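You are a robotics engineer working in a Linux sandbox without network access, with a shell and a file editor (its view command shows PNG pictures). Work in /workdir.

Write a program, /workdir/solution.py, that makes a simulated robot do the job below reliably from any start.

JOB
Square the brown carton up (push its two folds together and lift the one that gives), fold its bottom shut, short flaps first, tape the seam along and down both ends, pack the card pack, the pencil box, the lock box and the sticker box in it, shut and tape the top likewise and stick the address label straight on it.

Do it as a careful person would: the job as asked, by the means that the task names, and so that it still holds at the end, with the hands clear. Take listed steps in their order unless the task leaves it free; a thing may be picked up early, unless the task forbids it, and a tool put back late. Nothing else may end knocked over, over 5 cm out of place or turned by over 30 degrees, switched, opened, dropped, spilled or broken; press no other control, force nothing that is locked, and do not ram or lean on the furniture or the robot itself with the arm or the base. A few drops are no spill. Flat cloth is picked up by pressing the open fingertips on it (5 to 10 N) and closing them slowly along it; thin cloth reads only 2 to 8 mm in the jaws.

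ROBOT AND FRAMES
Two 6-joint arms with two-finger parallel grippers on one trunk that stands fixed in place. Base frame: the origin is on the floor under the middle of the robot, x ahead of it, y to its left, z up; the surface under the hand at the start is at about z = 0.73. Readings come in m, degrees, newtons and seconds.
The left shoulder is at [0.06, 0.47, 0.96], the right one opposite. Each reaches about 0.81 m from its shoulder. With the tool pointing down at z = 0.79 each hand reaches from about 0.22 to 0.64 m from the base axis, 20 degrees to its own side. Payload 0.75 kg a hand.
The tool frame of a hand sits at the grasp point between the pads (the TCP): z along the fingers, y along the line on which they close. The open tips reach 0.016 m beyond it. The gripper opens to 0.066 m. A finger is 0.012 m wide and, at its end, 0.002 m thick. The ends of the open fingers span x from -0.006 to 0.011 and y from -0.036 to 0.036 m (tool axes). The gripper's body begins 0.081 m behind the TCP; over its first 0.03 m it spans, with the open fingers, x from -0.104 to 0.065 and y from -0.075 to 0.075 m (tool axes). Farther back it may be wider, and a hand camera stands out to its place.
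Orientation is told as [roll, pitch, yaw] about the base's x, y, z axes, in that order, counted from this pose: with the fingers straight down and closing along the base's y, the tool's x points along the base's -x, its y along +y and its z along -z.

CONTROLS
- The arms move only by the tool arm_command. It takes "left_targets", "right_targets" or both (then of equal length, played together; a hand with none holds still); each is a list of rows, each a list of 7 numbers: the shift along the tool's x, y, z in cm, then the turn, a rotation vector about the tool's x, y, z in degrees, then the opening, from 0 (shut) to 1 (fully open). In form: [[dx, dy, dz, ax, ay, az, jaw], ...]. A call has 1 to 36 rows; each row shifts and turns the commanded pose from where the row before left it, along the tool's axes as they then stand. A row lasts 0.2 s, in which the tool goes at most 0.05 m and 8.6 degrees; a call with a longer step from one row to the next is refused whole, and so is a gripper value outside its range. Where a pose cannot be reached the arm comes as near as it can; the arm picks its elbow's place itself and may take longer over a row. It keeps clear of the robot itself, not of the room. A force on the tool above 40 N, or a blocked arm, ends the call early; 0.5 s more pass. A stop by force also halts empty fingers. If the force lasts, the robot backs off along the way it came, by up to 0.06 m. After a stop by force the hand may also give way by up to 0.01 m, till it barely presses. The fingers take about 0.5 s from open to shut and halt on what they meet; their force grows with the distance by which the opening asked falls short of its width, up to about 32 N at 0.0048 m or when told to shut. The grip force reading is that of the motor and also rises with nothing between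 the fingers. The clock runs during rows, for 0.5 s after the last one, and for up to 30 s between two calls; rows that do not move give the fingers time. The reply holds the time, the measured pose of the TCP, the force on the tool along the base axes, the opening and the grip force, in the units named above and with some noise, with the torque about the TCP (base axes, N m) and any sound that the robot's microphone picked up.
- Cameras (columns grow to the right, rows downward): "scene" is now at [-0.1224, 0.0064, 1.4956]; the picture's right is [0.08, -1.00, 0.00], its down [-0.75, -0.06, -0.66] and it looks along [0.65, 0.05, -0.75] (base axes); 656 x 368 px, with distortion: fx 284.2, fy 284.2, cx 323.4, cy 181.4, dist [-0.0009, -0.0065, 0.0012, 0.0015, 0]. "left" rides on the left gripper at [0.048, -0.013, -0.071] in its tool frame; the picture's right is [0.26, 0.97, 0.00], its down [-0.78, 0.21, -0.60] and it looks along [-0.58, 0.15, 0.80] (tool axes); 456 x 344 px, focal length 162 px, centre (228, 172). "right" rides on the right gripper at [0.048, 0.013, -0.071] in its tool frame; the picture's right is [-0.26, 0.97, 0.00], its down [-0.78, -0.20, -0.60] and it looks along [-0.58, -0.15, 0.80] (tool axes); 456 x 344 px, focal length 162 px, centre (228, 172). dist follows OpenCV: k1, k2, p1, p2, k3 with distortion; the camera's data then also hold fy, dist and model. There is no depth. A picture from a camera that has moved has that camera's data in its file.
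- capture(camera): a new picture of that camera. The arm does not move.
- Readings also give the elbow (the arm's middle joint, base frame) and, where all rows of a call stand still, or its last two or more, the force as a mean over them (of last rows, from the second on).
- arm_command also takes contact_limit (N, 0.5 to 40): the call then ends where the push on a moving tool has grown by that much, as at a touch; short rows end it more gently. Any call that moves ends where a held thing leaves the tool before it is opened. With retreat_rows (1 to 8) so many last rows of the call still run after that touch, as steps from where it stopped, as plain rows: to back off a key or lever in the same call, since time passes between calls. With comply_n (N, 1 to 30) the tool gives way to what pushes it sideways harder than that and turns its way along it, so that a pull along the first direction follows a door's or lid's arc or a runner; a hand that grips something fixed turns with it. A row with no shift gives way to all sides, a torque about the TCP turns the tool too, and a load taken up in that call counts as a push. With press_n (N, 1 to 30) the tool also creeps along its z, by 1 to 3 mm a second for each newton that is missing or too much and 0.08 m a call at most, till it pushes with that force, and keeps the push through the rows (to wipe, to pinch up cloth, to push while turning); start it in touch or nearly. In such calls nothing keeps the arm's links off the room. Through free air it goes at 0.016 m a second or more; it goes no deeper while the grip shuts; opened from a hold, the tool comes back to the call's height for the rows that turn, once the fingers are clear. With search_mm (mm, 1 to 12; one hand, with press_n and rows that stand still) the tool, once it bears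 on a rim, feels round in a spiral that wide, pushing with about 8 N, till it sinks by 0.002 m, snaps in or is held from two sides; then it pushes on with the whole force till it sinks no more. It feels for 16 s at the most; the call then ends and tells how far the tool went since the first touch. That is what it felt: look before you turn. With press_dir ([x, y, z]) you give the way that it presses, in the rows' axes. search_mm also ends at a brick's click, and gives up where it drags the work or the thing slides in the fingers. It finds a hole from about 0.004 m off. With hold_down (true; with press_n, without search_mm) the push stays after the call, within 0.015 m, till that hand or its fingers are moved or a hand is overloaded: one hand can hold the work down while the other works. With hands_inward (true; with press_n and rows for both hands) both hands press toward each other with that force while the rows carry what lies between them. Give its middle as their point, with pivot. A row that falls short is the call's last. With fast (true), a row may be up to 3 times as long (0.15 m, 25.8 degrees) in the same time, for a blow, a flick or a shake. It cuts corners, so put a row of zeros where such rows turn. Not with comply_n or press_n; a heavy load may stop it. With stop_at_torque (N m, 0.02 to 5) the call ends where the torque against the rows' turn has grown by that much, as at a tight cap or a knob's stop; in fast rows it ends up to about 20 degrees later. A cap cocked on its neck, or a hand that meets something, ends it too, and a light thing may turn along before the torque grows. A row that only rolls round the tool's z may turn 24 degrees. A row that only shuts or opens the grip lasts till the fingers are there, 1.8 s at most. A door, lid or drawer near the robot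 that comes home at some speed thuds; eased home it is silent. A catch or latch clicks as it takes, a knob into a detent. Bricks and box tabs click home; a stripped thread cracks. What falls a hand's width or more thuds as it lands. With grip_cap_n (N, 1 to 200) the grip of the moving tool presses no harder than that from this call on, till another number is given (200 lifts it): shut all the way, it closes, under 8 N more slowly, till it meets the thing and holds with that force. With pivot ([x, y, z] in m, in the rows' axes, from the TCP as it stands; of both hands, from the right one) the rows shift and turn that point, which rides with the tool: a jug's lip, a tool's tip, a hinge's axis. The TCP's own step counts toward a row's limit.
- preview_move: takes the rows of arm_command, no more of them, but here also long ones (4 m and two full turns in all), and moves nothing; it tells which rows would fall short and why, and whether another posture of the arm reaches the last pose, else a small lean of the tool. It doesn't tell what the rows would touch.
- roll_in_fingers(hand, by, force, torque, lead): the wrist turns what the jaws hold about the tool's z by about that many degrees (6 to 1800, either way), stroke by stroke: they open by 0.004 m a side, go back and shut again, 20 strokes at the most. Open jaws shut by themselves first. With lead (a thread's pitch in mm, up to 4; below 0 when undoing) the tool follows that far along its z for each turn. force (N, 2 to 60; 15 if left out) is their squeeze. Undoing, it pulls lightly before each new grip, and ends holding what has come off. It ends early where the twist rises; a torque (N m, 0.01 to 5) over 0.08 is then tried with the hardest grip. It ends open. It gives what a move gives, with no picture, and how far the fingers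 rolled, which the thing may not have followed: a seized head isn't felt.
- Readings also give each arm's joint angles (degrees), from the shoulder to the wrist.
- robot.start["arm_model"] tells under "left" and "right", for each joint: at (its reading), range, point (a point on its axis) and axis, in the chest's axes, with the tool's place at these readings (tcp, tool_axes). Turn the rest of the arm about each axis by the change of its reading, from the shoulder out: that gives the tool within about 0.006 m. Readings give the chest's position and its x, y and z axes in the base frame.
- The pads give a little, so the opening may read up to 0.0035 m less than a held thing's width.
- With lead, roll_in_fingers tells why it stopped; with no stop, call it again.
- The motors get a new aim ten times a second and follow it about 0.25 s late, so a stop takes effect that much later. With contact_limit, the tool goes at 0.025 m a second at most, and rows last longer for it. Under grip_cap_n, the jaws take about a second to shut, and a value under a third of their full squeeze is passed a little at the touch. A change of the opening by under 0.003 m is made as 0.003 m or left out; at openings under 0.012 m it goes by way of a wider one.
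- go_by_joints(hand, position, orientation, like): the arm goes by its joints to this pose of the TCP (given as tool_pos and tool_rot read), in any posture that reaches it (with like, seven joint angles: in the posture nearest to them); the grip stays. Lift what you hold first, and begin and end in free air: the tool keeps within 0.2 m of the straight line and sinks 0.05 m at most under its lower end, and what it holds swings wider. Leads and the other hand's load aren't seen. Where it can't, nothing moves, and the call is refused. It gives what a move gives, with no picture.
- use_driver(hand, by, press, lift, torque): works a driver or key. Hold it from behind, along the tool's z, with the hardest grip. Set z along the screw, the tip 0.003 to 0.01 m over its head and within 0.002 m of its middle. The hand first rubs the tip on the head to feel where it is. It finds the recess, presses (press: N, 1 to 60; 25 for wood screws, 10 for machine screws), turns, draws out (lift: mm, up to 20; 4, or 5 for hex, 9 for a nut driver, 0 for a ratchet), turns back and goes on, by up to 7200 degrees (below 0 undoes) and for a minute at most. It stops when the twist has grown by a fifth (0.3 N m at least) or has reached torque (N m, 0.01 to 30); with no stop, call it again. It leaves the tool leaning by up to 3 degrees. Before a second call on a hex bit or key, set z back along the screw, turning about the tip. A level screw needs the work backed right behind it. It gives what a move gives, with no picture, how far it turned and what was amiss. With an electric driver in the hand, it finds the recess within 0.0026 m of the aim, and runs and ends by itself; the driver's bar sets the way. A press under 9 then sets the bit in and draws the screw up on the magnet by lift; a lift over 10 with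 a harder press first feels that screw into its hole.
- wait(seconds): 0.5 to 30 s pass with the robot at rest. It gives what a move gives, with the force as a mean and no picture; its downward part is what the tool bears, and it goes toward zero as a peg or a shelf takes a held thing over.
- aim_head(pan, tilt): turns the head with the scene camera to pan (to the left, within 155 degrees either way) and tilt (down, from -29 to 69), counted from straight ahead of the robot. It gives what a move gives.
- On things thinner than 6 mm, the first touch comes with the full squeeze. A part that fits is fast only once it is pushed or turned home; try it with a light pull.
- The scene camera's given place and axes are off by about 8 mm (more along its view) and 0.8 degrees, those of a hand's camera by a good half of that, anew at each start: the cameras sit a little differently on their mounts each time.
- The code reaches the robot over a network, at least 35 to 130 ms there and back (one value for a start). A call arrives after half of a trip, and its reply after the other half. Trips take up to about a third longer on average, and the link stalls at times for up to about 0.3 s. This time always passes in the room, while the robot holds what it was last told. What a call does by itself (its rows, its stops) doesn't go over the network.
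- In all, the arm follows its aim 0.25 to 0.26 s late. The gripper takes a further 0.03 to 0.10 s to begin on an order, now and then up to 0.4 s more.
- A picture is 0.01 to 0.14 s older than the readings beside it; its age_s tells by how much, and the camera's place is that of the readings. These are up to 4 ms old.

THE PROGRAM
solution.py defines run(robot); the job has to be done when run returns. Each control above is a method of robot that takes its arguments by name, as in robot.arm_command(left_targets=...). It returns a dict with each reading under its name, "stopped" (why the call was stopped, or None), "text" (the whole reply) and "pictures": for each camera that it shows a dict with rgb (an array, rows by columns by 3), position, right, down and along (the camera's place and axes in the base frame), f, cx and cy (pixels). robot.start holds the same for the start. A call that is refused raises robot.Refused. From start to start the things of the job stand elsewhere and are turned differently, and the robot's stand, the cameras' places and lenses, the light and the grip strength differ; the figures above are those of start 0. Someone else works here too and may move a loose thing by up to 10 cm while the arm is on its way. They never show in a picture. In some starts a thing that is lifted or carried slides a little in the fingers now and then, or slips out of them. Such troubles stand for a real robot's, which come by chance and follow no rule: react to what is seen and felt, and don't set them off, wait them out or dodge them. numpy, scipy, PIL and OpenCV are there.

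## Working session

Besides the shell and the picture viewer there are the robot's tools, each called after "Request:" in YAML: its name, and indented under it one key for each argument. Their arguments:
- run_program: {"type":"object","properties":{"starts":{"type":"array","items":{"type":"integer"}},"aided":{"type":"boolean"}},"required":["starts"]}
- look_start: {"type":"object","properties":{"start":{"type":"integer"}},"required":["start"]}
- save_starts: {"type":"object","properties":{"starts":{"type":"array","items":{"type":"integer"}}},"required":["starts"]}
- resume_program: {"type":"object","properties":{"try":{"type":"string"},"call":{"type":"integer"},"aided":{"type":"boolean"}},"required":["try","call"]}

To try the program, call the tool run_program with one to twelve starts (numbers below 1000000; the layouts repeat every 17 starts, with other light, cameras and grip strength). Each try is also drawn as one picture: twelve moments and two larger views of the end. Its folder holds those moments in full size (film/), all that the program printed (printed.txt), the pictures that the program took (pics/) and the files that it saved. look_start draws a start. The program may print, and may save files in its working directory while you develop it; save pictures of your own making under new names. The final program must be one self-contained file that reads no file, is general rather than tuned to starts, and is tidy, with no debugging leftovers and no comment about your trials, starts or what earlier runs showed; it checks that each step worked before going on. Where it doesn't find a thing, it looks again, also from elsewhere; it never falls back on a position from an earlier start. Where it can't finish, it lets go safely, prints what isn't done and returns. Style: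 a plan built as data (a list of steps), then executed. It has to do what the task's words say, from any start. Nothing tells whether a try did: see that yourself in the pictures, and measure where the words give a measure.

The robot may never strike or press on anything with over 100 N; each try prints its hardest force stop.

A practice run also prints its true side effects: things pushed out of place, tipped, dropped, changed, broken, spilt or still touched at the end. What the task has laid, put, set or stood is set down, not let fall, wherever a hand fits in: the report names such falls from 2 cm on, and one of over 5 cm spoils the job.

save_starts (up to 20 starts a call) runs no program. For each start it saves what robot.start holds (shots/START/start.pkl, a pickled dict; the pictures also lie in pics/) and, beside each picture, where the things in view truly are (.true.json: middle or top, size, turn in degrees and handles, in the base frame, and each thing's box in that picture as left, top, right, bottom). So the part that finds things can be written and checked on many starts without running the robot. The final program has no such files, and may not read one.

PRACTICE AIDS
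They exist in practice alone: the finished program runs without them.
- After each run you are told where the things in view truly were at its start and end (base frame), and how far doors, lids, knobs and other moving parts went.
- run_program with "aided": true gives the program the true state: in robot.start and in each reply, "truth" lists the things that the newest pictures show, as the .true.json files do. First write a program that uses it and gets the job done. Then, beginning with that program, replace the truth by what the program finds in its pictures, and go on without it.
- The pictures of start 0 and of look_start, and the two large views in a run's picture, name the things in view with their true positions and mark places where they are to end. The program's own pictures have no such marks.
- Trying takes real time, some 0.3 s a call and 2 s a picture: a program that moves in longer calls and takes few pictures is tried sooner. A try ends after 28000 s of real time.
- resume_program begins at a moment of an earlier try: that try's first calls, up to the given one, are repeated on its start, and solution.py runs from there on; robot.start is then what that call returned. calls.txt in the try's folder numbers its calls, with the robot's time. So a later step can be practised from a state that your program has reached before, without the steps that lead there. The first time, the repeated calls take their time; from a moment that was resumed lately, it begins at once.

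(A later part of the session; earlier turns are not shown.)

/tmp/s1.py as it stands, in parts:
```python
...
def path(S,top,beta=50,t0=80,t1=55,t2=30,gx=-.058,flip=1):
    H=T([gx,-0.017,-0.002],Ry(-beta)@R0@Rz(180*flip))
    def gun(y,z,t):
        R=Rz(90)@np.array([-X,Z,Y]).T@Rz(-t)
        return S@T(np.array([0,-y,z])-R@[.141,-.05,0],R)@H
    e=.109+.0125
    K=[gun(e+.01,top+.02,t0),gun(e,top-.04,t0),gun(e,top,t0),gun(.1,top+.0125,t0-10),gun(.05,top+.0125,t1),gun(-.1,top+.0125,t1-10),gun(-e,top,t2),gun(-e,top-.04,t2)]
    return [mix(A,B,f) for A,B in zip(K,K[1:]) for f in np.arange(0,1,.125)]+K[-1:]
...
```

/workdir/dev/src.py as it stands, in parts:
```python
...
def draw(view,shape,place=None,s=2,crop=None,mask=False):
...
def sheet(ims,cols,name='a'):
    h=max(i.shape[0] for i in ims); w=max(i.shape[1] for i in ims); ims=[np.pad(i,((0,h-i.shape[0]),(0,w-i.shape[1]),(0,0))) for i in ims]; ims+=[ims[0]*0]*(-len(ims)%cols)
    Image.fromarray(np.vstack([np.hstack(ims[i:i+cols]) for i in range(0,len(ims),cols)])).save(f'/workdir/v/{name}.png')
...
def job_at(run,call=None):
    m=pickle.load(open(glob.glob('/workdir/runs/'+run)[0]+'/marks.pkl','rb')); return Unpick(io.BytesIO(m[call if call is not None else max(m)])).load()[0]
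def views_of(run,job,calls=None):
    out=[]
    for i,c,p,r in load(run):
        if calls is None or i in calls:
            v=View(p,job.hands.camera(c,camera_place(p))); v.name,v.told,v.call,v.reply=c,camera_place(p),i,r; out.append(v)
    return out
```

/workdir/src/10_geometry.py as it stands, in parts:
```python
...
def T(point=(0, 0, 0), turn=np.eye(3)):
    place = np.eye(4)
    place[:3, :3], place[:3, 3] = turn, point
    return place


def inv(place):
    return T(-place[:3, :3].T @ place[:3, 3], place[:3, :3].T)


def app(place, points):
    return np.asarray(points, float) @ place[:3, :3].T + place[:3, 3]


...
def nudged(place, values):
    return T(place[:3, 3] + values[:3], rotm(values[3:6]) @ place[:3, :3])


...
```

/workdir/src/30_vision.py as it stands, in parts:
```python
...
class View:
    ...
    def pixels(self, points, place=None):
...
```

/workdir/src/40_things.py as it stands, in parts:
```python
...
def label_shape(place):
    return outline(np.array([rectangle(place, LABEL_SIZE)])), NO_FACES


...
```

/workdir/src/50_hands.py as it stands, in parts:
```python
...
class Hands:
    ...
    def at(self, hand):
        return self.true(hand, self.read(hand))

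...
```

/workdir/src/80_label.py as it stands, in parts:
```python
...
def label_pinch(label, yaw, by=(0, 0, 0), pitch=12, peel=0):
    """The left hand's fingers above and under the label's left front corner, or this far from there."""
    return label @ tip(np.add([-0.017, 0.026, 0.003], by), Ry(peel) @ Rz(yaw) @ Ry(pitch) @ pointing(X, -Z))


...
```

```bash
cd /workdir && wc -l src/*.py && cat src/80_label.py && cat dev/t10.py
```

```text
   143 src/10_geometry.py
    90 src/20_arm.py
   249 src/30_vision.py
   260 src/40_things.py
    55 src/45_carton.py
   280 src/50_hands.py
    49 src/55_survey.py
    96 src/60_holds.py
    70 src/62_sketches.py
   128 src/65_job.py
   151 src/70_boxes.py
   112 src/72_erect.py
   142 src/74_fold.py
   196 src/76_tape.py
    78 src/77_turn.py
   114 src/80_label.py
    88 src/90_plan.py
  2301 total
# ---------------------------------------------------------------- the label

LABEL_GOAL = T([0.031, 0, LID], Rz(-90))
PEEL = ((0.003, 0, 0.012, 12), (0.009, -0.002, 0.02, 25), (0.017, -0.006, 0.028, 36), (0.025, -0.012, 0.04, 40), (0.03, -0.02, 0.065, 40))


def label_pinch(label, yaw, by=(0, 0, 0), pitch=12, peel=0):
    """The left hand's fingers above and under the label's left front corner, or this far from there."""
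    return label @ tip(np.add([-0.017, 0.026, 0.003], by), Ry(peel) @ Rz(yaw) @ Ry(pitch) @ pointing(X, -Z))


def peeling(label, yaw):
    """The poses in which the hand looks at the label, comes up to it, pinches it, and peels it off its backing."""
    coming = [label_pinch(label, yaw, (-0.053, 0.01, 0.037), 25), label_pinch(label, yaw, (-0.028, 0, 0)), label_pinch(label, yaw)]
    return coming + [label_pinch(label, yaw, by, peel=peel) for *by, peel in PEEL]


def laying(goal, yaw, height):
    return label_pinch(goal, yaw, (0.1 * height, 0, height - 0.003), 30)


def best_yaw(job, label):
    """The way to come at the label that leaves the hand the most room, at the feeder and on the carton."""
    hands, goal = job.hands, place_of(job.carton) @ LABEL_GOAL

    def room(yaw):
        ways = peeling(label, yaw), [laying(goal, yaw, height) for height in (0.07, 0.035, 0)]
        swing = max(np.abs(np.diff([joints_for("left", pose)[0] for pose in way], axis=0)).max() for way in ways)
        return min(0.035, 0.001 * (85 - swing), hands.clearance("left", ways[0], 0.3, ["feeder"]), hands.clearance("left", ways[1], 0, ["carton"]))

    return max(range(-20, -91, -5), key=lambda yaw: room(yaw) - 0.00005 * abs(yaw + 50))


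def see_label(views, near, spread):
    """How the label lies in this place's frame, or None if it isn't near; the spread is for its shift and its turn."""
    place = lambda values: nudged(T(), values)
    fits = [Fit(views, lambda values: label_shape(near @ place(values)), [x, y, 0, 0, 0, 0], spread)
            for x in (0, -0.012, 0.012) for y in (0, -0.01, 0.01)]
    best = max(fits, key=lambda fit: fit.score * (fit.seen > 5))
    print("   label fit", round(best.score, 2), best.seen, best.values)
    return place(best.values) if best.score > 0.5 and best.seen > 5 else None


def take_label(job):
    hands = job.hands
    if job.label_yaw is not None:
        return
    hands.rest()
    feeder = on_table(job.look_for("feeder"))
    label = feeder @ T([-LABEL_AHEAD, 0, LABEL_HEIGHT])
    yaw = best_yaw(job, label)
    hands.travel({"left": peeling(label, yaw)[0]}, {"left": 0.3})
    view = hands.view("left")
    view.uncover(box_points(feeder, FEEDER_SIZE, 1))
    seen = see_label([view], label, (0.008, 0.008, 0.003, 0.3, 0.3, 5))
    if seen is None:
        raise Trouble("the label is not on its feeder")
    _, before, pinch, *peel = peeling(label @ seen, yaw)
    hands.move({"left": before}, step=0.012)
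    hands.settle("left", within=0.0015)
    hands.move({"left": pinch}, step=0.008)
    hands.grip({"left": 0})
    hands.move({"left": peel}, step=0.004, turn=4)
    job.label_yaw = yaw


def stick_label(job):
    """The left hand lays the label on the lid, and lets go once the right hand holds it down."""
    hands, yaw = job.hands, job.label_yaw
    if yaw is None:
        return
    goal = lambda: place_of(job.carton) @ LABEL_GOAL
    dab = lambda x, y, z: goal() @ tip([x, y, z], Rz(110) @ Ry(-25) @ DOWN)
    hands.travel({"left": laying(goal(), yaw, 0.07), "right": shifted(dab(0, 0, 0.11), -0.09 * goal()[:3, 1])}, {"right": 1})
    views = [hands.view(name) for name in ("scene", "right")]
    seen = see_label(views, hands.at("left") @ inv(label_pinch(T(), yaw)), (0.004, 0.004, 0.005, 10, 10, 6))
    if seen is None:
        job.label_yaw = None
        raise Trouble("the label is not in the hand")
    if not job.fit_carton(views, flaps=0.5):
        raise Trouble("the carton is not where it was")
    aim = goal() @ inv(raised(on_table(spot_of(seen)), -TABLE))
    hands.move({"left": laying(aim, yaw, 0.035)}, step=0.012)
    hands.settle("left")
    hands.move({"left": laying(aim, yaw, 0.005)}, step=0.005)
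    hands.move({"right": [dab(0.006, -0.006, 0.04), dab(0.006, -0.006, 0.005), pressing("right", dab(0.006, -0.006, 0), -8 * Z)]}, {"right": 0}, step=0.012)
    hands.grip({"left": 0.15})
    job.label_yaw = None
    hands.move({"left": [backed(laying(aim, yaw, 0.005), 0.015), backed(laying(aim, yaw, 0.007), 0.05)]}, step=0.005)
    hands.rest("left")


def rub_label(job):
    """Presses the label on all over, and sees that it lies straight."""
    hands = job.hands
    hands.move({"right": raised(hands.at("right"), 0.05)}, step=0.015)
    hands.rest()
    for rubbed in (False, True):
        views = [hands.view(name) for name in ("scene", *SIDE)]
        job.fit_carton(views, flaps=0.5)
        goal = place_of(job.carton) @ LABEL_GOAL
        seen = see_label(views, goal, (0.01, 0.01, 0.002, 1, 1, 10))
        if seen is None:
            raise Trouble("the label is not on the carton")
        if not rubbed:
            dab = lambda x, y, z: goal @ tip(app(seen, [x, y, 0]) * [1, 1, 0] + z * Z, Rz(110) @ Ry(-25) @ DOWN)
            hands.travel({"right": dab(0, 0, 0.04)}, {"right": 0})
            for x, y in ((-0.018, -0.026), (-0.018, 0.024), (0.018, 0.024), (0.018, -0.026), (0, 0)):
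                hands.move({"right": [raised(hands.at("right"), 0.016), dab(x, y, 0.012), dab(x, y, 0), pressing("right", dab(x, y, 0), -8 * Z)]}, step=0.01)
            hands.move({"right": dab(0, 0, 0.05)}, step=0.015)
            hands.rest()
    if abs(spot_of(seen)[2]) > 10:
        raise Trouble("the label lies askew")

import sys; sys.path.insert(0,'/workdir/dev')
from src import *
job=job_at('110_start0',221); h=job.hands; yaw=job.label_yaw
L=[i for i in pickle.load(open('/workdir/runs/110_start0/log.pkl','rb')) if i[0]!='joints']
V=views_of('110_start0',job,(21,23)); h.reading=V[0].reply
near=h.at("left") @ inv(label_pinch(T(), yaw))
for vs in (V,V[:1]): seen=see_label(vs,near,(0.004, 0.004, 0.005, 10, 10, 6)); print(spot_of(seen))
t=[t for t in V[0].reply['truth'] if 'address' in t['name']]; print(t, app(inv(near),t[0]['centre']))
print('absent:',see_label(views_of('110_start0',job,(18,19)),near,(0.004, 0.004, 0.005, 10, 10, 6)))
print('absent:',see_label(views_of('110_start0',job,(6,)),place_of(job.carton)@LABEL_GOAL,(0.01, 0.01, 0.002, 1, 1, 10)))
print('there:',see_label(views_of('110_start0',job,(37,38,39)),place_of(job.carton)@LABEL_GOAL,(0.01, 0.01, 0.002, 1, 1, 10)) is not None)
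```

```bash
cd /workdir && cat src/30_vision.py
```

```text
# ---------------------------------------------------------------- pictures and edge fitting

CELL = 0.004
GRID = np.stack(np.meshgrid(np.arange(0.17, 0.87, CELL), np.arange(-0.76, 0.6, CELL), TABLE, indexing="ij"), -1)[:, :, 0]
TABLE_MIDDLE = GRID[30:112:2, 45:260:2]
WOOD = np.array([0.0, 0.25, 0.27])
Colour = namedtuple("Colour", "hue width palest deepest darkest lightest", defaults=(9.0, -1.0, 9.0))


def camera_place(picture):
    axes = np.array([picture["right"], picture["down"], picture["along"]], float).T
    u, _, v = np.linalg.svd(axes)
    return T(picture["position"], u @ v)


class View:
    """A picture and where its camera stood; free marks what is not the robot, body what is neither wood nor card."""

    def __init__(self, picture, place):
        self.place, self.rgb = place, np.asarray(picture["rgb"])
        self.focal = np.array([picture["f"], picture.get("fy", picture["f"])], float)
        self.centre = np.array([picture["cx"], picture["cy"]], float) - 0.5
        self.lens = np.array(picture.get("dist", np.zeros(5)), float)
        r, g, b = np.moveaxis(np.log(self.rgb.astype(np.float32) + 12), 2, 0)
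        self.tones = np.dstack([(r + g + b) / 3, 1.5 * (r - g), 1.0 * (g - b)])
        soft = cv2.GaussianBlur(self.rgb, (0, 0), 1).astype(np.float32)
        top, low = soft.max(2), soft.min(2)
        robot = ((top < 100) & (top - low < 9 + 0.12 * top)).astype(np.uint8)
        robot = cv2.morphologyEx(robot, cv2.MORPH_OPEN, np.ones((5, 5), np.uint8))
        self.free = 1 - cv2.dilate(robot, np.ones((3, 3), np.uint8)).astype(np.float32)
        self.wood = self.wood_tones()
        self.body = np.clip(np.linalg.norm((self.tones - self.wood)[..., 1:], axis=2) / 0.1 - 1.1, 0, 1)

    def pixels(self, points, place=None):
        local = app(inv(self.place if place is None else place), points)
        x, y = np.moveaxis(local[..., :2] / np.maximum(local[..., 2:], 1e-3), -1, 0)
        k1, k2, p1, p2, k3 = self.lens
        r2 = np.minimum(x * x + y * y, 4)
        gain = 1 + r2 * (k1 + r2 * (k2 + r2 * k3))
        bent = [x * gain + 2 * p1 * x * y + p2 * (r2 + 2 * x * x), y * gain + 2 * p2 * x * y + p1 * (r2 + 2 * y * y)]
        return np.stack(bent, -1) * self.focal + self.centre

    def on_level(self, pixels, height):
        """The points at this height that the pixels show."""
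        matrix = np.array([[self.focal[0], 0, self.centre[0]], [0, self.focal[1], self.centre[1]], [0, 0, 1]])
        flat = cv2.undistortPoints(np.array(pixels, np.float64).reshape(-1, 1, 2), matrix, self.lens)[:, 0]
        rays = np.c_[flat, np.ones(len(flat))] @ self.place[:3, :3].T
        return self.place[:3, 3] + rays * ((height - self.place[2, 3]) / np.minimum(rays[:, 2:], -1e-3))

    def sample(self, image, pixels):
        grid = np.asarray(pixels, np.float32)
        flat = grid.reshape(-1, grid.shape[-2], 2)
        got = cv2.remap(image, flat, None, cv2.INTER_LINEAR, borderValue=0)
        return got.reshape(grid.shape[:-1] + image.shape[2:])

    def plan(self, image, height, grid=GRID):
        """The image as seen from above, if all in it lay at this height."""
        return self.sample(image, self.pixels(grid + (height - TABLE) * Z))

    def wood_tones(self):
        """The wood in the middle of the table is the measure of all colours."""
        shown = self.plan(self.free, TABLE, TABLE_MIDDLE) > 0.9
        tones = self.plan(self.tones, TABLE, TABLE_MIDDLE)[shown] if shown.sum() > 200 else self.tones[self.free > 0]
        return np.median(tones, axis=0) if len(tones) else np.zeros(3, np.float32)

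    def painted(self, colour):
        """1 where a pixel has this colour, else 0."""
        light, red, yellow = np.moveaxis(cv2.GaussianBlur(self.tones, (0, 0), 0.6) - self.wood + WOOD, 2, 0)
        depth, hue = np.hypot(red, yellow), np.degrees(np.arctan2(yellow, red))
        right = (np.abs(wrap(hue - colour.hue)) <= colour.width) & (depth >= colour.palest) & (depth < colour.deepest)
        return (right & (light > colour.darkest) & (light < colour.lightest)).astype(np.float32)

    @cached_property
    def smooth(self):
        """1 where the picture shows neither an edge nor the wood's grain."""
        light = gaussian_filter1d(self.tones[..., 0], 2, axis=1)
        grain = np.hypot(*(order ** 1.2 * gaussian_filter1d(light, 1.1, axis=0, order=order) for order in (1, 2)))
        wood = self.plan(grain, TABLE, TABLE_MIDDLE)[self.plan(self.free, TABLE, TABLE_MIDDLE) > 0.9]
        return (grain < 0.35 * np.median(wood)).astype(np.float32)

    def smooth_share(self, faces):
        """How much of these faces looks smooth, as card does."""
        mask = np.zeros_like(self.free)
        for face in faces:
            cv2.fillConvexPoly(mask, self.pixels(face).clip(-2000, 2000).astype(np.int32), 1.0)
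        return (mask * self.free * self.smooth).sum() / ((mask * self.free).sum() + 1)

    def uncover(self, points):
        """Tells that what is dark between these points is not the robot."""
        if (app(inv(self.place), points)[:, 2] > 0.03).all():
            hull = cv2.convexHull(self.pixels(points).clip(-2000, 2000).astype(np.int32))
            cv2.fillConvexPoly(self.free, hull, 1.0)
            cv2.polylines(self.free, [hull], True, 1.0, 9)

    def edge_strength(self, ends, inside, reach):
        """For each short line: how much of an edge or dark streak runs beside it, pixel by pixel, 0 to 1."""
        run = ends[:, 1] - ends[:, 0]
        normal = run[:, ::-1] * [-1, 1] / np.linalg.norm(run, axis=1, keepdims=True)
        along = ends[:, None, 0] + run[:, None] * np.linspace(0.05, 0.95, 10)[:, None]
        grid = along[:, :, None] + normal[:, None, None] * np.arange(-reach - 3, reach + 4)[:, None]
        tones = self.sample(self.tones, grid).mean(1)
        step = gaussian_filter1d(tones, 1.1, axis=1, order=1) * 1.1
        streak = gaussian_filter1d(tones[..., 0], 1.1, axis=1, order=2).clip(0) * 1.5
        energy = np.sqrt((step ** 2).sum(2) + streak ** 2)
        entering = gaussian_filter1d(self.sample(self.body, grid).mean(1), 1.5, axis=1, order=1) * inside[:, None]
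        likely = np.where(inside[:, None] == 0, 1, np.clip(entering * 7, 0, 1))
        energy = np.where(inside[:, None] == 0, energy, np.linalg.norm(step * [0.4, 1, 1], axis=2))
        hidden = maximum_filter1d(1 - self.sample(self.free, grid).mean(1), 5, axis=1) > 0.05
        return normal, (likely * energy / (energy + 0.014))[:, 3:-3], hidden[:, 3:-3]


def covered(eye, points, faces):
    """Which points lie behind one of the faces (parallelograms), seen from the eye."""
    if not len(faces):
        return np.zeros(len(points), bool)
    corner, u, v = faces[:, 0], faces[:, 1] - faces[:, 0], faces[:, 3] - faces[:, 0]
    normal = np.cross(u, v)
    rays = points - eye
    share = ((corner - eye) * normal).sum(1) / (rays @ normal.T + 1e-12)
    hit = eye + rays[:, None] * share[..., None] - corner
    area = (normal ** 2).sum(1)
    a, b = (hit * np.cross(v, normal)).sum(2) / area, (hit * np.cross(normal, u)).sum(2) / area
    before = (1 - share) * np.linalg.norm(rays, axis=1)[:, None] > 0.005
    return (before & (share > 0) & (a > 0) & (a < 1) & (b > 0) & (b < 1)).any(1)


class Pieces:
    """The edges of a shape that a view should show, cut into short lines.

    An edge is its two ends and two more points. For the edge of a coloured body these lie on its two faces,
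    and it counts only as part of the body's outline; for any other edge they repeat its ends.
    """

    def __init__(self, view, shape, place=None, length=14):
        self.view = view
        edges, faces = shape
        place = view.place if place is None else place
        spans = np.linalg.norm(np.diff(view.pixels(edges[:, :2], place), axis=1)[:, 0], axis=1)
        rays = edges - place[:3, 3]
        sides = np.sign(np.round((np.cross(rays[:, 0], rays[:, 1])[:, None] * rays[:, 2:]).sum(2), 9))
        counts = np.clip(np.minimum(spans / length, np.linalg.norm(edges[:, 1] - edges[:, 0], axis=1) / 0.018), 1, 12).astype(int)
        self.edge = np.repeat(np.arange(len(edges)), counts)
        self.share = np.concatenate([0.04 + 0.92 * (np.arange(n)[:, None] + [0, 1]) / n for n in counts])
        points = self.points(edges)
        ends = view.pixels(points, place)
        height, width = view.free.shape
        keep = ((ends > 2) & (ends < [width - 3, height - 3])).all((1, 2))
        keep &= (sides[:, 0] == sides[:, 1])[self.edge]
        keep &= (app(inv(place), points)[..., 2] > 0.03).all(1) & (np.linalg.norm(ends[:, 1] - ends[:, 0], axis=1) > 4)
        keep &= ~covered(place[:3, 3], points.reshape(-1, 3), faces).reshape(-1, 2).any(1)
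        self.edge, self.share, self.ends = self.edge[keep], self.share[keep], ends[keep]
        self.inside = sides[self.edge, 0]

    def points(self, edges):
        start, end = edges[self.edge, :1], edges[self.edge, 1:2]
        return start + (end - start) * self.share[..., None]

    def look(self, reach):
        self.normal, self.strength, self.hidden = self.view.edge_strength(self.ends, self.inside, reach)

    def shift(self, edges, place=None):
        """How far each piece has gone across itself, in pixels, when the edges lie like this."""
        middle = self.view.pixels(self.points(edges).mean(1), place)
        return ((middle - self.ends.mean(1)) * self.normal).sum(1)

    def nearest_edges(self):
        """Where the edge beside each piece lies, and how much to trust it."""
        self.look(4)
        strength = np.where(self.hidden, 0, self.strength)
        peak = (strength[:, 1:-1] >= strength[:, :-2]) & (strength[:, 1:-1] >= strength[:, 2:])
        at = (strength[:, 1:-1] * peak * np.exp(-np.arange(-3, 4) ** 2 / 40)).argmax(1) + 1
        rows = np.arange(len(at))
        left, top, right = (self.strength[rows, at + k] for k in (-1, 0, 1))
        self.found = at - 4 + np.clip((right - left) / np.maximum(4 * top - 2 * left - 2 * right, 1e-6), -0.5, 0.5)
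        self.trust = np.clip((top - 0.25) / 0.35, 0, 1) * peak[rows, at - 1] * ~self.hidden[rows, at]


class Fit:
    """Numbers that lay a shape's edges on the edges seen in the views."""

    def __init__(self, views, shape, guess, spread, places=None, start=None, rounds=3):
        self.views, self.shape = views, shape
        self.places = places or (lambda values: [view.place for view in views])
        self.guess, self.spread = np.array(guess, float), np.array(spread, float)
        self.values, self.score, self.seen, self.doubt = self.guess if start is None else start, 0.0, 0, self.spread
        for narrow in (1.0, 0.35) if start is None else ():
            self.search(narrow)
        for _ in range(rounds):
            self.refine()

    def cut(self):
        shape = self.shape(self.values)
        return [(k, pieces) for k, place in enumerate(self.places(self.values))
                for pieces in [Pieces(self.views[k], shape, place)] if len(pieces.edge)]

    def slopes(self, parts):
        def shifts(values):
            edges, places = self.shape(values)[0], self.places(values)
            return np.concatenate([pieces.shift(edges, places[k]) for k, pieces in parts])

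        here = shifts(self.values)
        return here, np.array([(shifts(self.values + step) - here) * 20 for step in np.diag(self.spread / 20)]).T

    def search(self, narrow):
        parts = self.cut()
        if not parts:
            return
        for _, pieces in parts:
            pieces.look(1)
        here, slopes = self.slopes(parts)
        reach = int(np.clip(2.5 * narrow * np.percentile(np.linalg.norm(slopes, axis=1), 85), 5, 70))
        for _, pieces in parts:
            pieces.look(reach)
        strength = np.concatenate([np.where(pieces.hidden, 0.4, pieces.strength) for _, pieces in parts])
        random = np.random.default_rng(0)
        rows, start = np.arange(len(here)), (self.values - self.guess) / self.spread
        best, width = np.zeros((1, len(start))), narrow
        for blur in np.geomspace(max(reach / 10, 1), 0.7, 6):
            soft = gaussian_filter1d(maximum_filter1d(strength, 1 + 2 * int(blur / 1.5), axis=1), blur, axis=1)
            soft[:, [0, -1]] = 0.25
            tries = best[random.integers(len(best), size=3000)]
            tries = np.vstack([best, tries + random.normal(size=tries.shape) * width * (random.random(tries.shape) < 0.7)])
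            at = np.clip(np.rint(tries @ slopes.T + here + reach), 0, 2 * reach).astype(int)
            merit = soft[rows, at].sum(1) - 0.25 * ((tries + start) ** 2).sum(1)
            best, width = tries[np.argsort(-merit)[:40]], width * 0.55
        self.values = self.values + best[0] * self.spread

    def refine(self):
        parts = self.parts = self.cut()
        if not parts:
            return
        for _, pieces in parts:
            pieces.nearest_edges()
        here, slopes = self.slopes(parts)
        wanted = np.concatenate([pieces.found for _, pieces in parts]) - here
        trust = np.concatenate([pieces.trust for _, pieces in parts])
        start, step = (self.values - self.guess) / self.spread, np.zeros(len(self.guess))
        for _ in range(6):
            miss = wanted - slopes @ step
            weight = trust / (1 + (miss / 0.9) ** 2)
            normal = slopes.T @ (slopes * weight[:, None]) + np.eye(len(step))
            step = np.linalg.solve(normal, slopes.T @ (weight * wanted) - start)
        self.values = self.values + step * self.spread
        self.doubt = np.sqrt(np.diag(np.linalg.inv(normal))) * self.spread
        shown = ~np.concatenate([pieces.hidden[:, 4] for _, pieces in parts])
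        self.seen = int(shown.sum())
        self.score = float((trust * np.exp(-(miss / 1.6) ** 2)).sum() / (self.seen + 2))
```

```bash
cd /workdir && grep -n "def label_shape" -A14 src/40_things.py; grep -n "LABEL" src/40_things.py; cat dev/src.py; python3 dev/t10.py
```

```text
46:def label_shape(place):
47-    return outline(np.array([rectangle(place, LABEL_SIZE)])), NO_FACES
48-
49-
50-def feeder_shape(place):
51-    """The feeder; its x leads away from the label that sticks out of it."""
52-    return np.zeros((0, 4, 3)), box_shape(place, FEEDER_SIZE)[1]
53-
54-
55-def flat_shape(place):
56-    """The flat carton; its place is under the middle of the lower long wall, y toward the left fold."""
57-    lines = [[[x, y0, z0], [x, y1, z1]] for x in (-0.121, -0.044, 0.044, 0.121)
58-             for y0, z0, y1, z1 in ((0.104, 0.008, -0.044, 0.012), (-0.046, 0.012, -0.254, 0.012))]
59-    lines += [[[x0, y, z], [x1, y, z]] for y, z in ((0.105, 0.006), (-0.045, 0.012), (-0.255, 0.010))
60-              for x0, x1 in ((-0.121, -0.046), (-0.044, 0.044), (0.046, 0.121))]
14:FEEDER_SIZE, LABEL_SIZE, LABEL_HEIGHT, LABEL_AHEAD = (0.118, 0.12, 0.075), (0.06, 0.076), 0.076, 0.053
47:    return outline(np.array([rectangle(place, LABEL_SIZE)])), NO_FACES
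173:    level = TABLE + LABEL_HEIGHT
177:    spot, filled = silhouette(views, masks, GRID[summits(merit, 1)[0]][:2] + [LABEL_AHEAD - 0.005, 0], FEEDER_SIZE, range(-44, 45, 4))
255:        return [(place, FEEDER_SIZE), (place @ T([-LABEL_AHEAD, 0, LABEL_HEIGHT - 0.003]), (*LABEL_SIZE, 0.004))]
import glob as _g
for _f in sorted(_g.glob('/workdir/src/*.py')): exec(compile(open(_f).read(),_f,'exec'))
import pickle,json,glob,os,sys,time
np.set_printoptions(precision=3,suppress=True,linewidth=190)
def read(r,h): return T(r[h+'_tool_pos'],Rotation.from_euler('xyz',r[h+'_tool_rot'],degrees=True).as_matrix()@DOWN)
from PIL import Image
def load(run):
    """list of (call, camera, picture, reply)"""
    d=glob.glob('/workdir/runs/'+run)[0]; out=[]; last={}; J={}
    for f in sorted(glob.glob(d+'/pics/*.json')): J[f]=json.load(open(f))
    used=set()
    for i,(n,k,r) in enumerate(x for x in pickle.load(open(d+"/log.pkl","rb")) if x[0]!='joints'):
        last=r={**last,**r}
        for c,p in r['pictures'].items():
            f=[x for x,j in J.items() if x not in used and x.endswith(c+'.json') and np.allclose(j['position'],p['position'],atol=1e-4) and abs(j.get('age_s',0)-p.get('age_s',0))<1e-4]
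            if f: used.add(f[0]); out.append((i,c,dict(p,rgb=np.array(Image.open(f[0].replace('.json','.png')).convert('RGB'))),r))
    return out
def draw(view,shape,place=None,s=2,crop=None,mask=False):
    im=view.rgb.copy()
    if mask: im[view.free<.5]=(im[view.free<.5]*.5+[0,0,90]).astype(np.uint8)
    im=cv2.resize(im,None,fx=s,fy=s,interpolation=cv2.INTER_CUBIC); P=Pieces(view,shape,place)
    if len(P.edge):
        P.nearest_edges()
        for e,f,t,h in zip(P.ends,P.found,P.trust,P.hidden[:,4]):
            a,b=((e+.5)*s-.5)*16; a,b=a*.75+b*.25,a*.25+b*.75
            cv2.line(im,tuple(a.astype(int)),tuple(b.astype(int)),(0,120,255) if h else (0,255,0) if t>.4 and abs(f)<1.5 else (255,0,0),1,cv2.LINE_AA,4)
    if crop: im=im[int(crop[1]*s):int(crop[3]*s),int(crop[0]*s):int(crop[2]*s)]
    return im
def sheet(ims,cols,name='a'):
    h=max(i.shape[0] for i in ims); w=max(i.shape[1] for i in ims); ims=[np.pad(i,((0,h-i.shape[0]),(0,w-i.shape[1]),(0,0))) for i in ims]; ims+=[ims[0]*0]*(-len(ims)%cols)
    Image.fromarray(np.vstack([np.hstack(ims[i:i+cols]) for i in range(0,len(ims),cols)])).save(f'/workdir/v/{name}.png')
SURVEYS={int(d.split('start')[1])%17:os.path.basename(d) for d in sorted(glob.glob('/workdir/runs/071_*'))+sorted(glob.glob('/workdir/runs/07[23]_*'))}
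def truth_of(L):
    tr={}
    for i,c,p,r in L:
        for t in r.get('truth',[]): tr[t['name']]=t
    return tr
def true_spots(tr):
    o={n:np.array([*tr[n]['centre'][:2],tr[n]['yaw']]) for n in ITEMS}
    c=tr['brown carton inside']; o['flat']=np.array([*(np.array(c['top'])+Rz(c['yaw']+90)@[.04,0,0])[:2],c['yaw']+90])
    o['gun']=np.array([*tr['red tape gun']['centre'][:2],tr['red tape gun']['yaw']]); t=tr['label feeder']; o['feeder']=np.array([*t['centre'][:2],t['yaw']+90]); return o
def miss(n,a,b):
    d=np.array(a)-b; d[2]=wrap(d[2],90 if n=='sticker box' else 180 if n in ITEMS else 360); return d*[1000,1000,1]
import io
class Unpick(pickle.Unpickler):
    def persistent_load(s,n): return globals()[n]
def job_at(run,call=None):
    m=pickle.load(open(glob.glob('/workdir/runs/'+run)[0]+'/marks.pkl','rb')); return Unpick(io.BytesIO(m[call if call is not None else max(m)])).load()[0]
def views_of(run,job,calls=None):
    out=[]
    for i,c,p,r in load(run):
        if calls is None or i in calls:
            v=View(p,job.hands.camera(c,camera_place(p))); v.name,v.told,v.call,v.reply=c,camera_place(p),i,r; out.append(v)
    return out
   label fit 0.85 7 [ 0.012 -0.005 -0.008 15.196  7.841 -0.033]
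[ 0.012 -0.005  1.008]
   label fit 0.55 4 [ 0.001 -0.002  0.001  4.519  4.783 -1.138]Traceback (most recent call last):
  File "/workdir/dev/t10.py", line 7, in <module>
    for vs in (V,V[:1]): seen=see_label(vs,near,(0.004, 0.004, 0.005, 10, 10, 6)); print(spot_of(seen))
                                                                                         ~~~~~~~^^^^^^
  File "/workdir/src/10_geometry.py", line 120, in spot_of
    return np.array([place[0, 3], place[1, 3], np.degrees(np.arctan2(place[1, 0], place[0, 0]))])
                     ~~~~~^^^^^^
TypeError: 'NoneType' object is not subscriptable
```

```bash
cd /workdir && cat src/65_job.py src/90_plan.py
```

```text
# ---------------------------------------------------------------- what is known of the table

THINGS = ("flat", "gun", "feeder", *ITEMS)
UNSEEN = {"things": [(on_table([0.45, 0, 0]), (0.56, 1.4, 0.08))], "leaflet": [(on_table([0.7, -0.2, 0]), (0.22, 0.6, 0.3))]}


class Job:
    def __init__(self, robot):
        self.hands = Hands(robot)
        self.hands.room = dict(UNSEEN)
        self.spots, self.chosen = {}, {}
        self.creased = self.held_shut = self.taped = False  # how far the carton's upper side has got
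        self.maybe = []  # the states in which a trouble may leave the carton
        self.table = self.carton = self.carried = self.gun_home = self.gun_hold = self.label_yaw = None

    def note(self, name, spot):
        """Takes down where a thing lies; None when it has left the table."""
        if spot is None:
            self.spots.pop(name, None)
            self.hands.room.pop(name, None)
        else:
            self.spots[name], self.hands.room[name] = np.array(spot, float), boxes_of(name, spot)

    def note_carton(self, carton=None, **changes):
        self.carton = (carton or self.carton)._replace(**changes)
        self.hands.room["carton"] = [carton_box(self.carton)]

    def outlooks(self, *free):
        """Sets of views: from where the cameras are, then with the free hands at other places."""
        yield [self.hands.view(name) for name in ("scene", *free)]
        for k in (None, 1, 3, 5):
            try:
                self.hands.travel({hand: pose_at(hand, REST[hand] if k is None else SURVEY[hand][k]) for hand in free})
            except Trouble:
                continue
            yield [self.hands.view(name) for name in ("scene", *free)]

    def look_for(self, name, *free):
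        for views in self.outlooks(*free):
            spot = find(views, name, self.spots.get(name))
            if spot is not None:
                self.note(name, spot)
                return spot
        raise Trouble(f"the {name} is nowhere to be seen")

    def see_carton(self, *cameras, **doubts):
        return self.fit_carton([self.hands.view(name) for name in ("scene", *cameras)], **doubts)

    def fit_carton(self, views, **doubts):
        """Makes the carton's last state more exact; False if it isn't there."""
        score, carton = carton_fit(views, self.carton, **doubts)
        if score > 0.4:
            self.note_carton(carton)
        return score > 0.4

    def find_carton(self, *states):
        """Looks for the carton all round where it was, in its last state or one of these."""
        views = [self.hands.view(name) for name in ("scene", *SIDE)]
        steps = np.arange(-5, 6) * 0.035
        guesses = [state._replace(spot=np.add(state.spot, move)) for state in (self.carton, *states)
                   for move in itertools.product(steps, steps, range(-60, 61, 20))]
        far = lambda carton: np.linalg.norm((carton.spot - self.carton.spot) / (1, 1, 500))
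        guesses.sort(key=lambda carton: 0.4 * far(carton) - views[0].smooth_share(panels_of(carton)))
        fittest = lambda fits: max(fits, key=lambda fit: fit[0])
        fits = [carton_fit(views[:1], carton, 0.016, 5, 12) for carton in (self.carton, *states, *guesses[:50])]
        best = fittest(carton_fit(views, carton, 0.006, 4, 8) for _, carton in sorted(fits, key=lambda fit: -fit[0])[:6])
        for state, move in itertools.product((self.carton, *states), ((0, 0), (0.04, 0), (-0.04, 0), (0, 0.04), (0, -0.04))):
            best = fittest([best, carton_fit(views, state._replace(spot=best[1].spot + [*move, 0]), 0.016, 5, 12)])
        for flap, angle in itertools.product((0, 2, 1, 3), (-25, 0, 25, 50, 70)):
            score, bent = carton_fit(views, best[1]._replace(flaps=np.where(np.arange(4) == flap, angle, best[1].flaps)), 0.004, 2, 8)
            best = (score, bent) if score > best[0] + 0.03 else best
        if best[0] < 0.45:
            raise Trouble("the carton is nowhere to be seen")
        self.note_carton(best[1]._replace(flaps=SHUT) if self.taped else best[1])

    def on_top(self, points):
        """How far points keep inside the table's edge."""
        return (app(inv(self.table), points)[:, :2] * [1, -1]).min()

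    def room_at(self, drawn, spot):
        """The room that a sketch laid at a spot leaves to each thing and to the robot's own limits."""
        place = on_table(spot)
        points = app(place, drawn.points)
        room = {name: min(box_distance(points, *box).min() for box in self.hands.room[name]) for name in self.spots if name != "flat"}
        room["reach"] = 0.003 * min(self.hands.spare(hand, place @ pose) for hand, pose in drawn.poses)
        room["robot"] = min(off_the_robot(hand_points(place @ pose, 1)) for _, pose in drawn.poses) + 0.012
        room["table"] = self.on_top(app(place, drawn.feet))
        return room

    def merit(self, drawn, spot):
        """Up to 2 cm of room counts; a box that has to be moved aside costs a little."""
        room = self.room_at(drawn, spot)
        fixed = np.minimum([value for name, value in room.items() if name not in ITEMS], 0.02)
        return fixed.min() + 0.1 * fixed.sum() - 0.0015 * sum(room.get(name, 1) < 0.012 for name in ITEMS)

    def choose(self, stage, xs, ys, turns, cost=lambda spot: 0):
        spots = map(np.array, itertools.product(xs, ys, turns))
        self.chosen[stage] = max(spots, key=lambda spot: self.merit(SKETCHES[stage], spot) - cost(spot))

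    def reserved(self):
        """Points that the coming stages will take up, down at the small boxes' height."""
        places = [(on_table(spot), SKETCHES[stage]) for stage, spot in self.chosen.items()]
        if "flat" in self.spots:
            places.append((mix(on_table(self.spots["flat"]), on_table(self.chosen["popping"]), 0.5), sketch([], [box_points(FLAT_MIDDLE, FLAT_SIZE)], None)))
        return np.vstack([app(place, drawn.points[drawn.points[:, 2] < 0.055]) for place, drawn in places])


def survey(job):
    """Finds all things, and tunes the arms and cameras to them."""
    hands = job.hands
    hands.call("aim_head", pan=-6, tilt=50)
    hands.rest()
    views = [hands.view("scene")]
    for stations in zip(*SURVEY.values()):
        hands.travel({hand: pose_at(hand, joints) for hand, joints in zip(SIDE, stations)})
        views += [hands.view(hand) for hand in SIDE]
    spots = {name: spot for name in THINGS for spot in [find(views[:1], name)] if spot is not None}
    spots = tune(hands, views, spots)
    job.table = find_table(views[0])
    spots.update(feeder=find(views[:1], "feeder"), leaflet=find_leaflet(views[0]))
    for name in THINGS:
        if spots.get(name) is None:
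            spots[name] = job.look_for(name, *SIDE)
    hands.room = {"leaflet": UNSEEN["leaflet"]} if spots["leaflet"] is None else {}
    for name, spot in spots.items():
        job.note(name, spot)


# ---------------------------------------------------------------- the plan

Step = namedtuple("Step", "name action back", defaults=(0,))  # after a trouble the work goes on from so many steps back
PLAN = [
    Step("look over the table", survey),
    Step("choose where to work", choose_spots),
    Step("make room", make_room),
    Step("bring the flat carton into reach", slide_flat),
    Step("square the carton up", square_up, 1),
    Step("stand it bottom up", stand_up),
    Step("fold the bottom's short flaps", fold_short_flaps),
    Step("fold the bottom's long flaps", fold_long_flaps, 1),
    Step("take the tape gun", take_gun),
    Step("tape the bottom", tape),
    Step("put the gun back", put_gun_back),
    Step("check the bottom's strip", check_tape, 3),
    Step("turn the carton over", turn_over),
    Step("spread its long flaps", spread_flaps),
    *(Step("pack the " + name, partial(pack, name=name)) for name in ITEMS),
    Step("fold the top's short flaps", fold_short_flaps),
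    Step("fold the top's long flaps", fold_long_flaps, 1),
    Step("take the tape gun again", take_gun),
    Step("tape the top", tape),
    Step("put the gun away", put_gun_back),
    Step("check the top's strip", check_tape, 3),
    Step("take the label", take_label),
    Step("stick the label on", stick_label, 1),
    Step("rub the label down", rub_label),
]
TRIES = 3


def come_clear(job):
    """A box in a hand goes back to its place. The empty hands draw back, but for a left hand that keeps the flaps shut or has the label."""
    hands = job.hands
    if job.carried and hands.load[job.carried[0]].weight:
        with suppress(Trouble, hands.robot.Refused):
            put_down(job, *job.carried)
    engaged = {"left": job.held_shut or job.label_yaw is not None, "right": False}
    free = [hand for hand in SIDE if not hands.load[hand].weight and not engaged[hand]]
    busy = [hand for hand in free if apart(hands.at(hand), pose_at(hand, REST[hand]))[0] > 0.03]
    if busy:
        with suppress(Trouble, hands.robot.Refused):
            hands.move({hand: hands.at(hand) for hand in busy}, {hand: max(hands.jaw[hand], 0.4) for hand in busy}, hold=2)
            hands.move({hand: hands.hovering(hand, backed(hands.at(hand), 0.04), 0.02) for hand in busy}, step=0.012)
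    for hand in busy:
        with suppress(Trouble, hands.robot.Refused):
            hands.rest(hand)


def recover(job):
    come_clear(job)
    if job.carton and not job.held_shut:
        with suppress(Trouble):
            job.find_carton(*job.maybe)


def carry_out(job, at=0):
    """Works through the plan; gives the steps that are not done."""
    troubles = [0] * len(PLAN)
    while at < len(PLAN):
        try:
            PLAN[at].action(job)
            at += 1
        except (Trouble, job.hands.robot.Refused, ArithmeticError, LookupError, ValueError) as trouble:
            print(f"Trouble in the step '{PLAN[at].name}': {trouble}")
            troubles[at] += 1
            if troubles[at] == TRIES:
                break
            recover(job)
            at -= PLAN[at].back
    return PLAN[at:]


def let_go(job):
    """Leaves the table with empty hands."""
    if job.gun_home is not None and job.hands.load["right"].weight == GUN_WEIGHT:
        with suppress(Trouble, job.hands.robot.Refused):
            put_gun_back(job)
    job.held_shut = False
    come_clear(job)


def run(robot):
    job = Job(robot)
    undone = carry_out(job)
    let_go(job)
    print("Not done: " + "; ".join(step.name for step in undone) if undone else "The job is done.")
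```

```bash
cd /workdir && cat > dev/t10.py <<'E'
import sys; sys.path.insert(0,'/workdir/dev')
from src import *
job=job_at('110_start0',221); h=job.hands; yaw=job.label_yaw
V=views_of('110_start0',job,(21,22,23)); h.reading=V[0].reply
print([v.name for v in V])
near=h.at("left") @ inv(label_pinch(T(), yaw))
t=[t for t in V[0].reply['truth'] if 'address' in t['name']]; print(t, app(inv(near),t[0]['centre']))
ims=[]
for v in V:
    c=v.pixels(near[:3,3][None])[0]; 
    for vals in ([0]*6,[.012,-.005,-.008,15,8,0]):
        im=draw(v,label_shape(near@nudged(T(),vals)),s=4,crop=(max(c[0]-60,0),max(c[1]-50,0),max(c[0]-60,0)+120,max(c[1]-50,0)+100)); ims.append(im)
sheet(ims,2)
E
python3 dev/t10.py
```

```text
['scene', 'left', 'right']
[{'name': 'address label', 'centre': [0.403, -0.053, 0.949], 'size': [0.076, 0.06, 0.0], 'yaw': -121.0, 'tilt': 36, 'foot_top_z': [0.922, 0.976]}] [ 0.014  0.002 -0.009]
```

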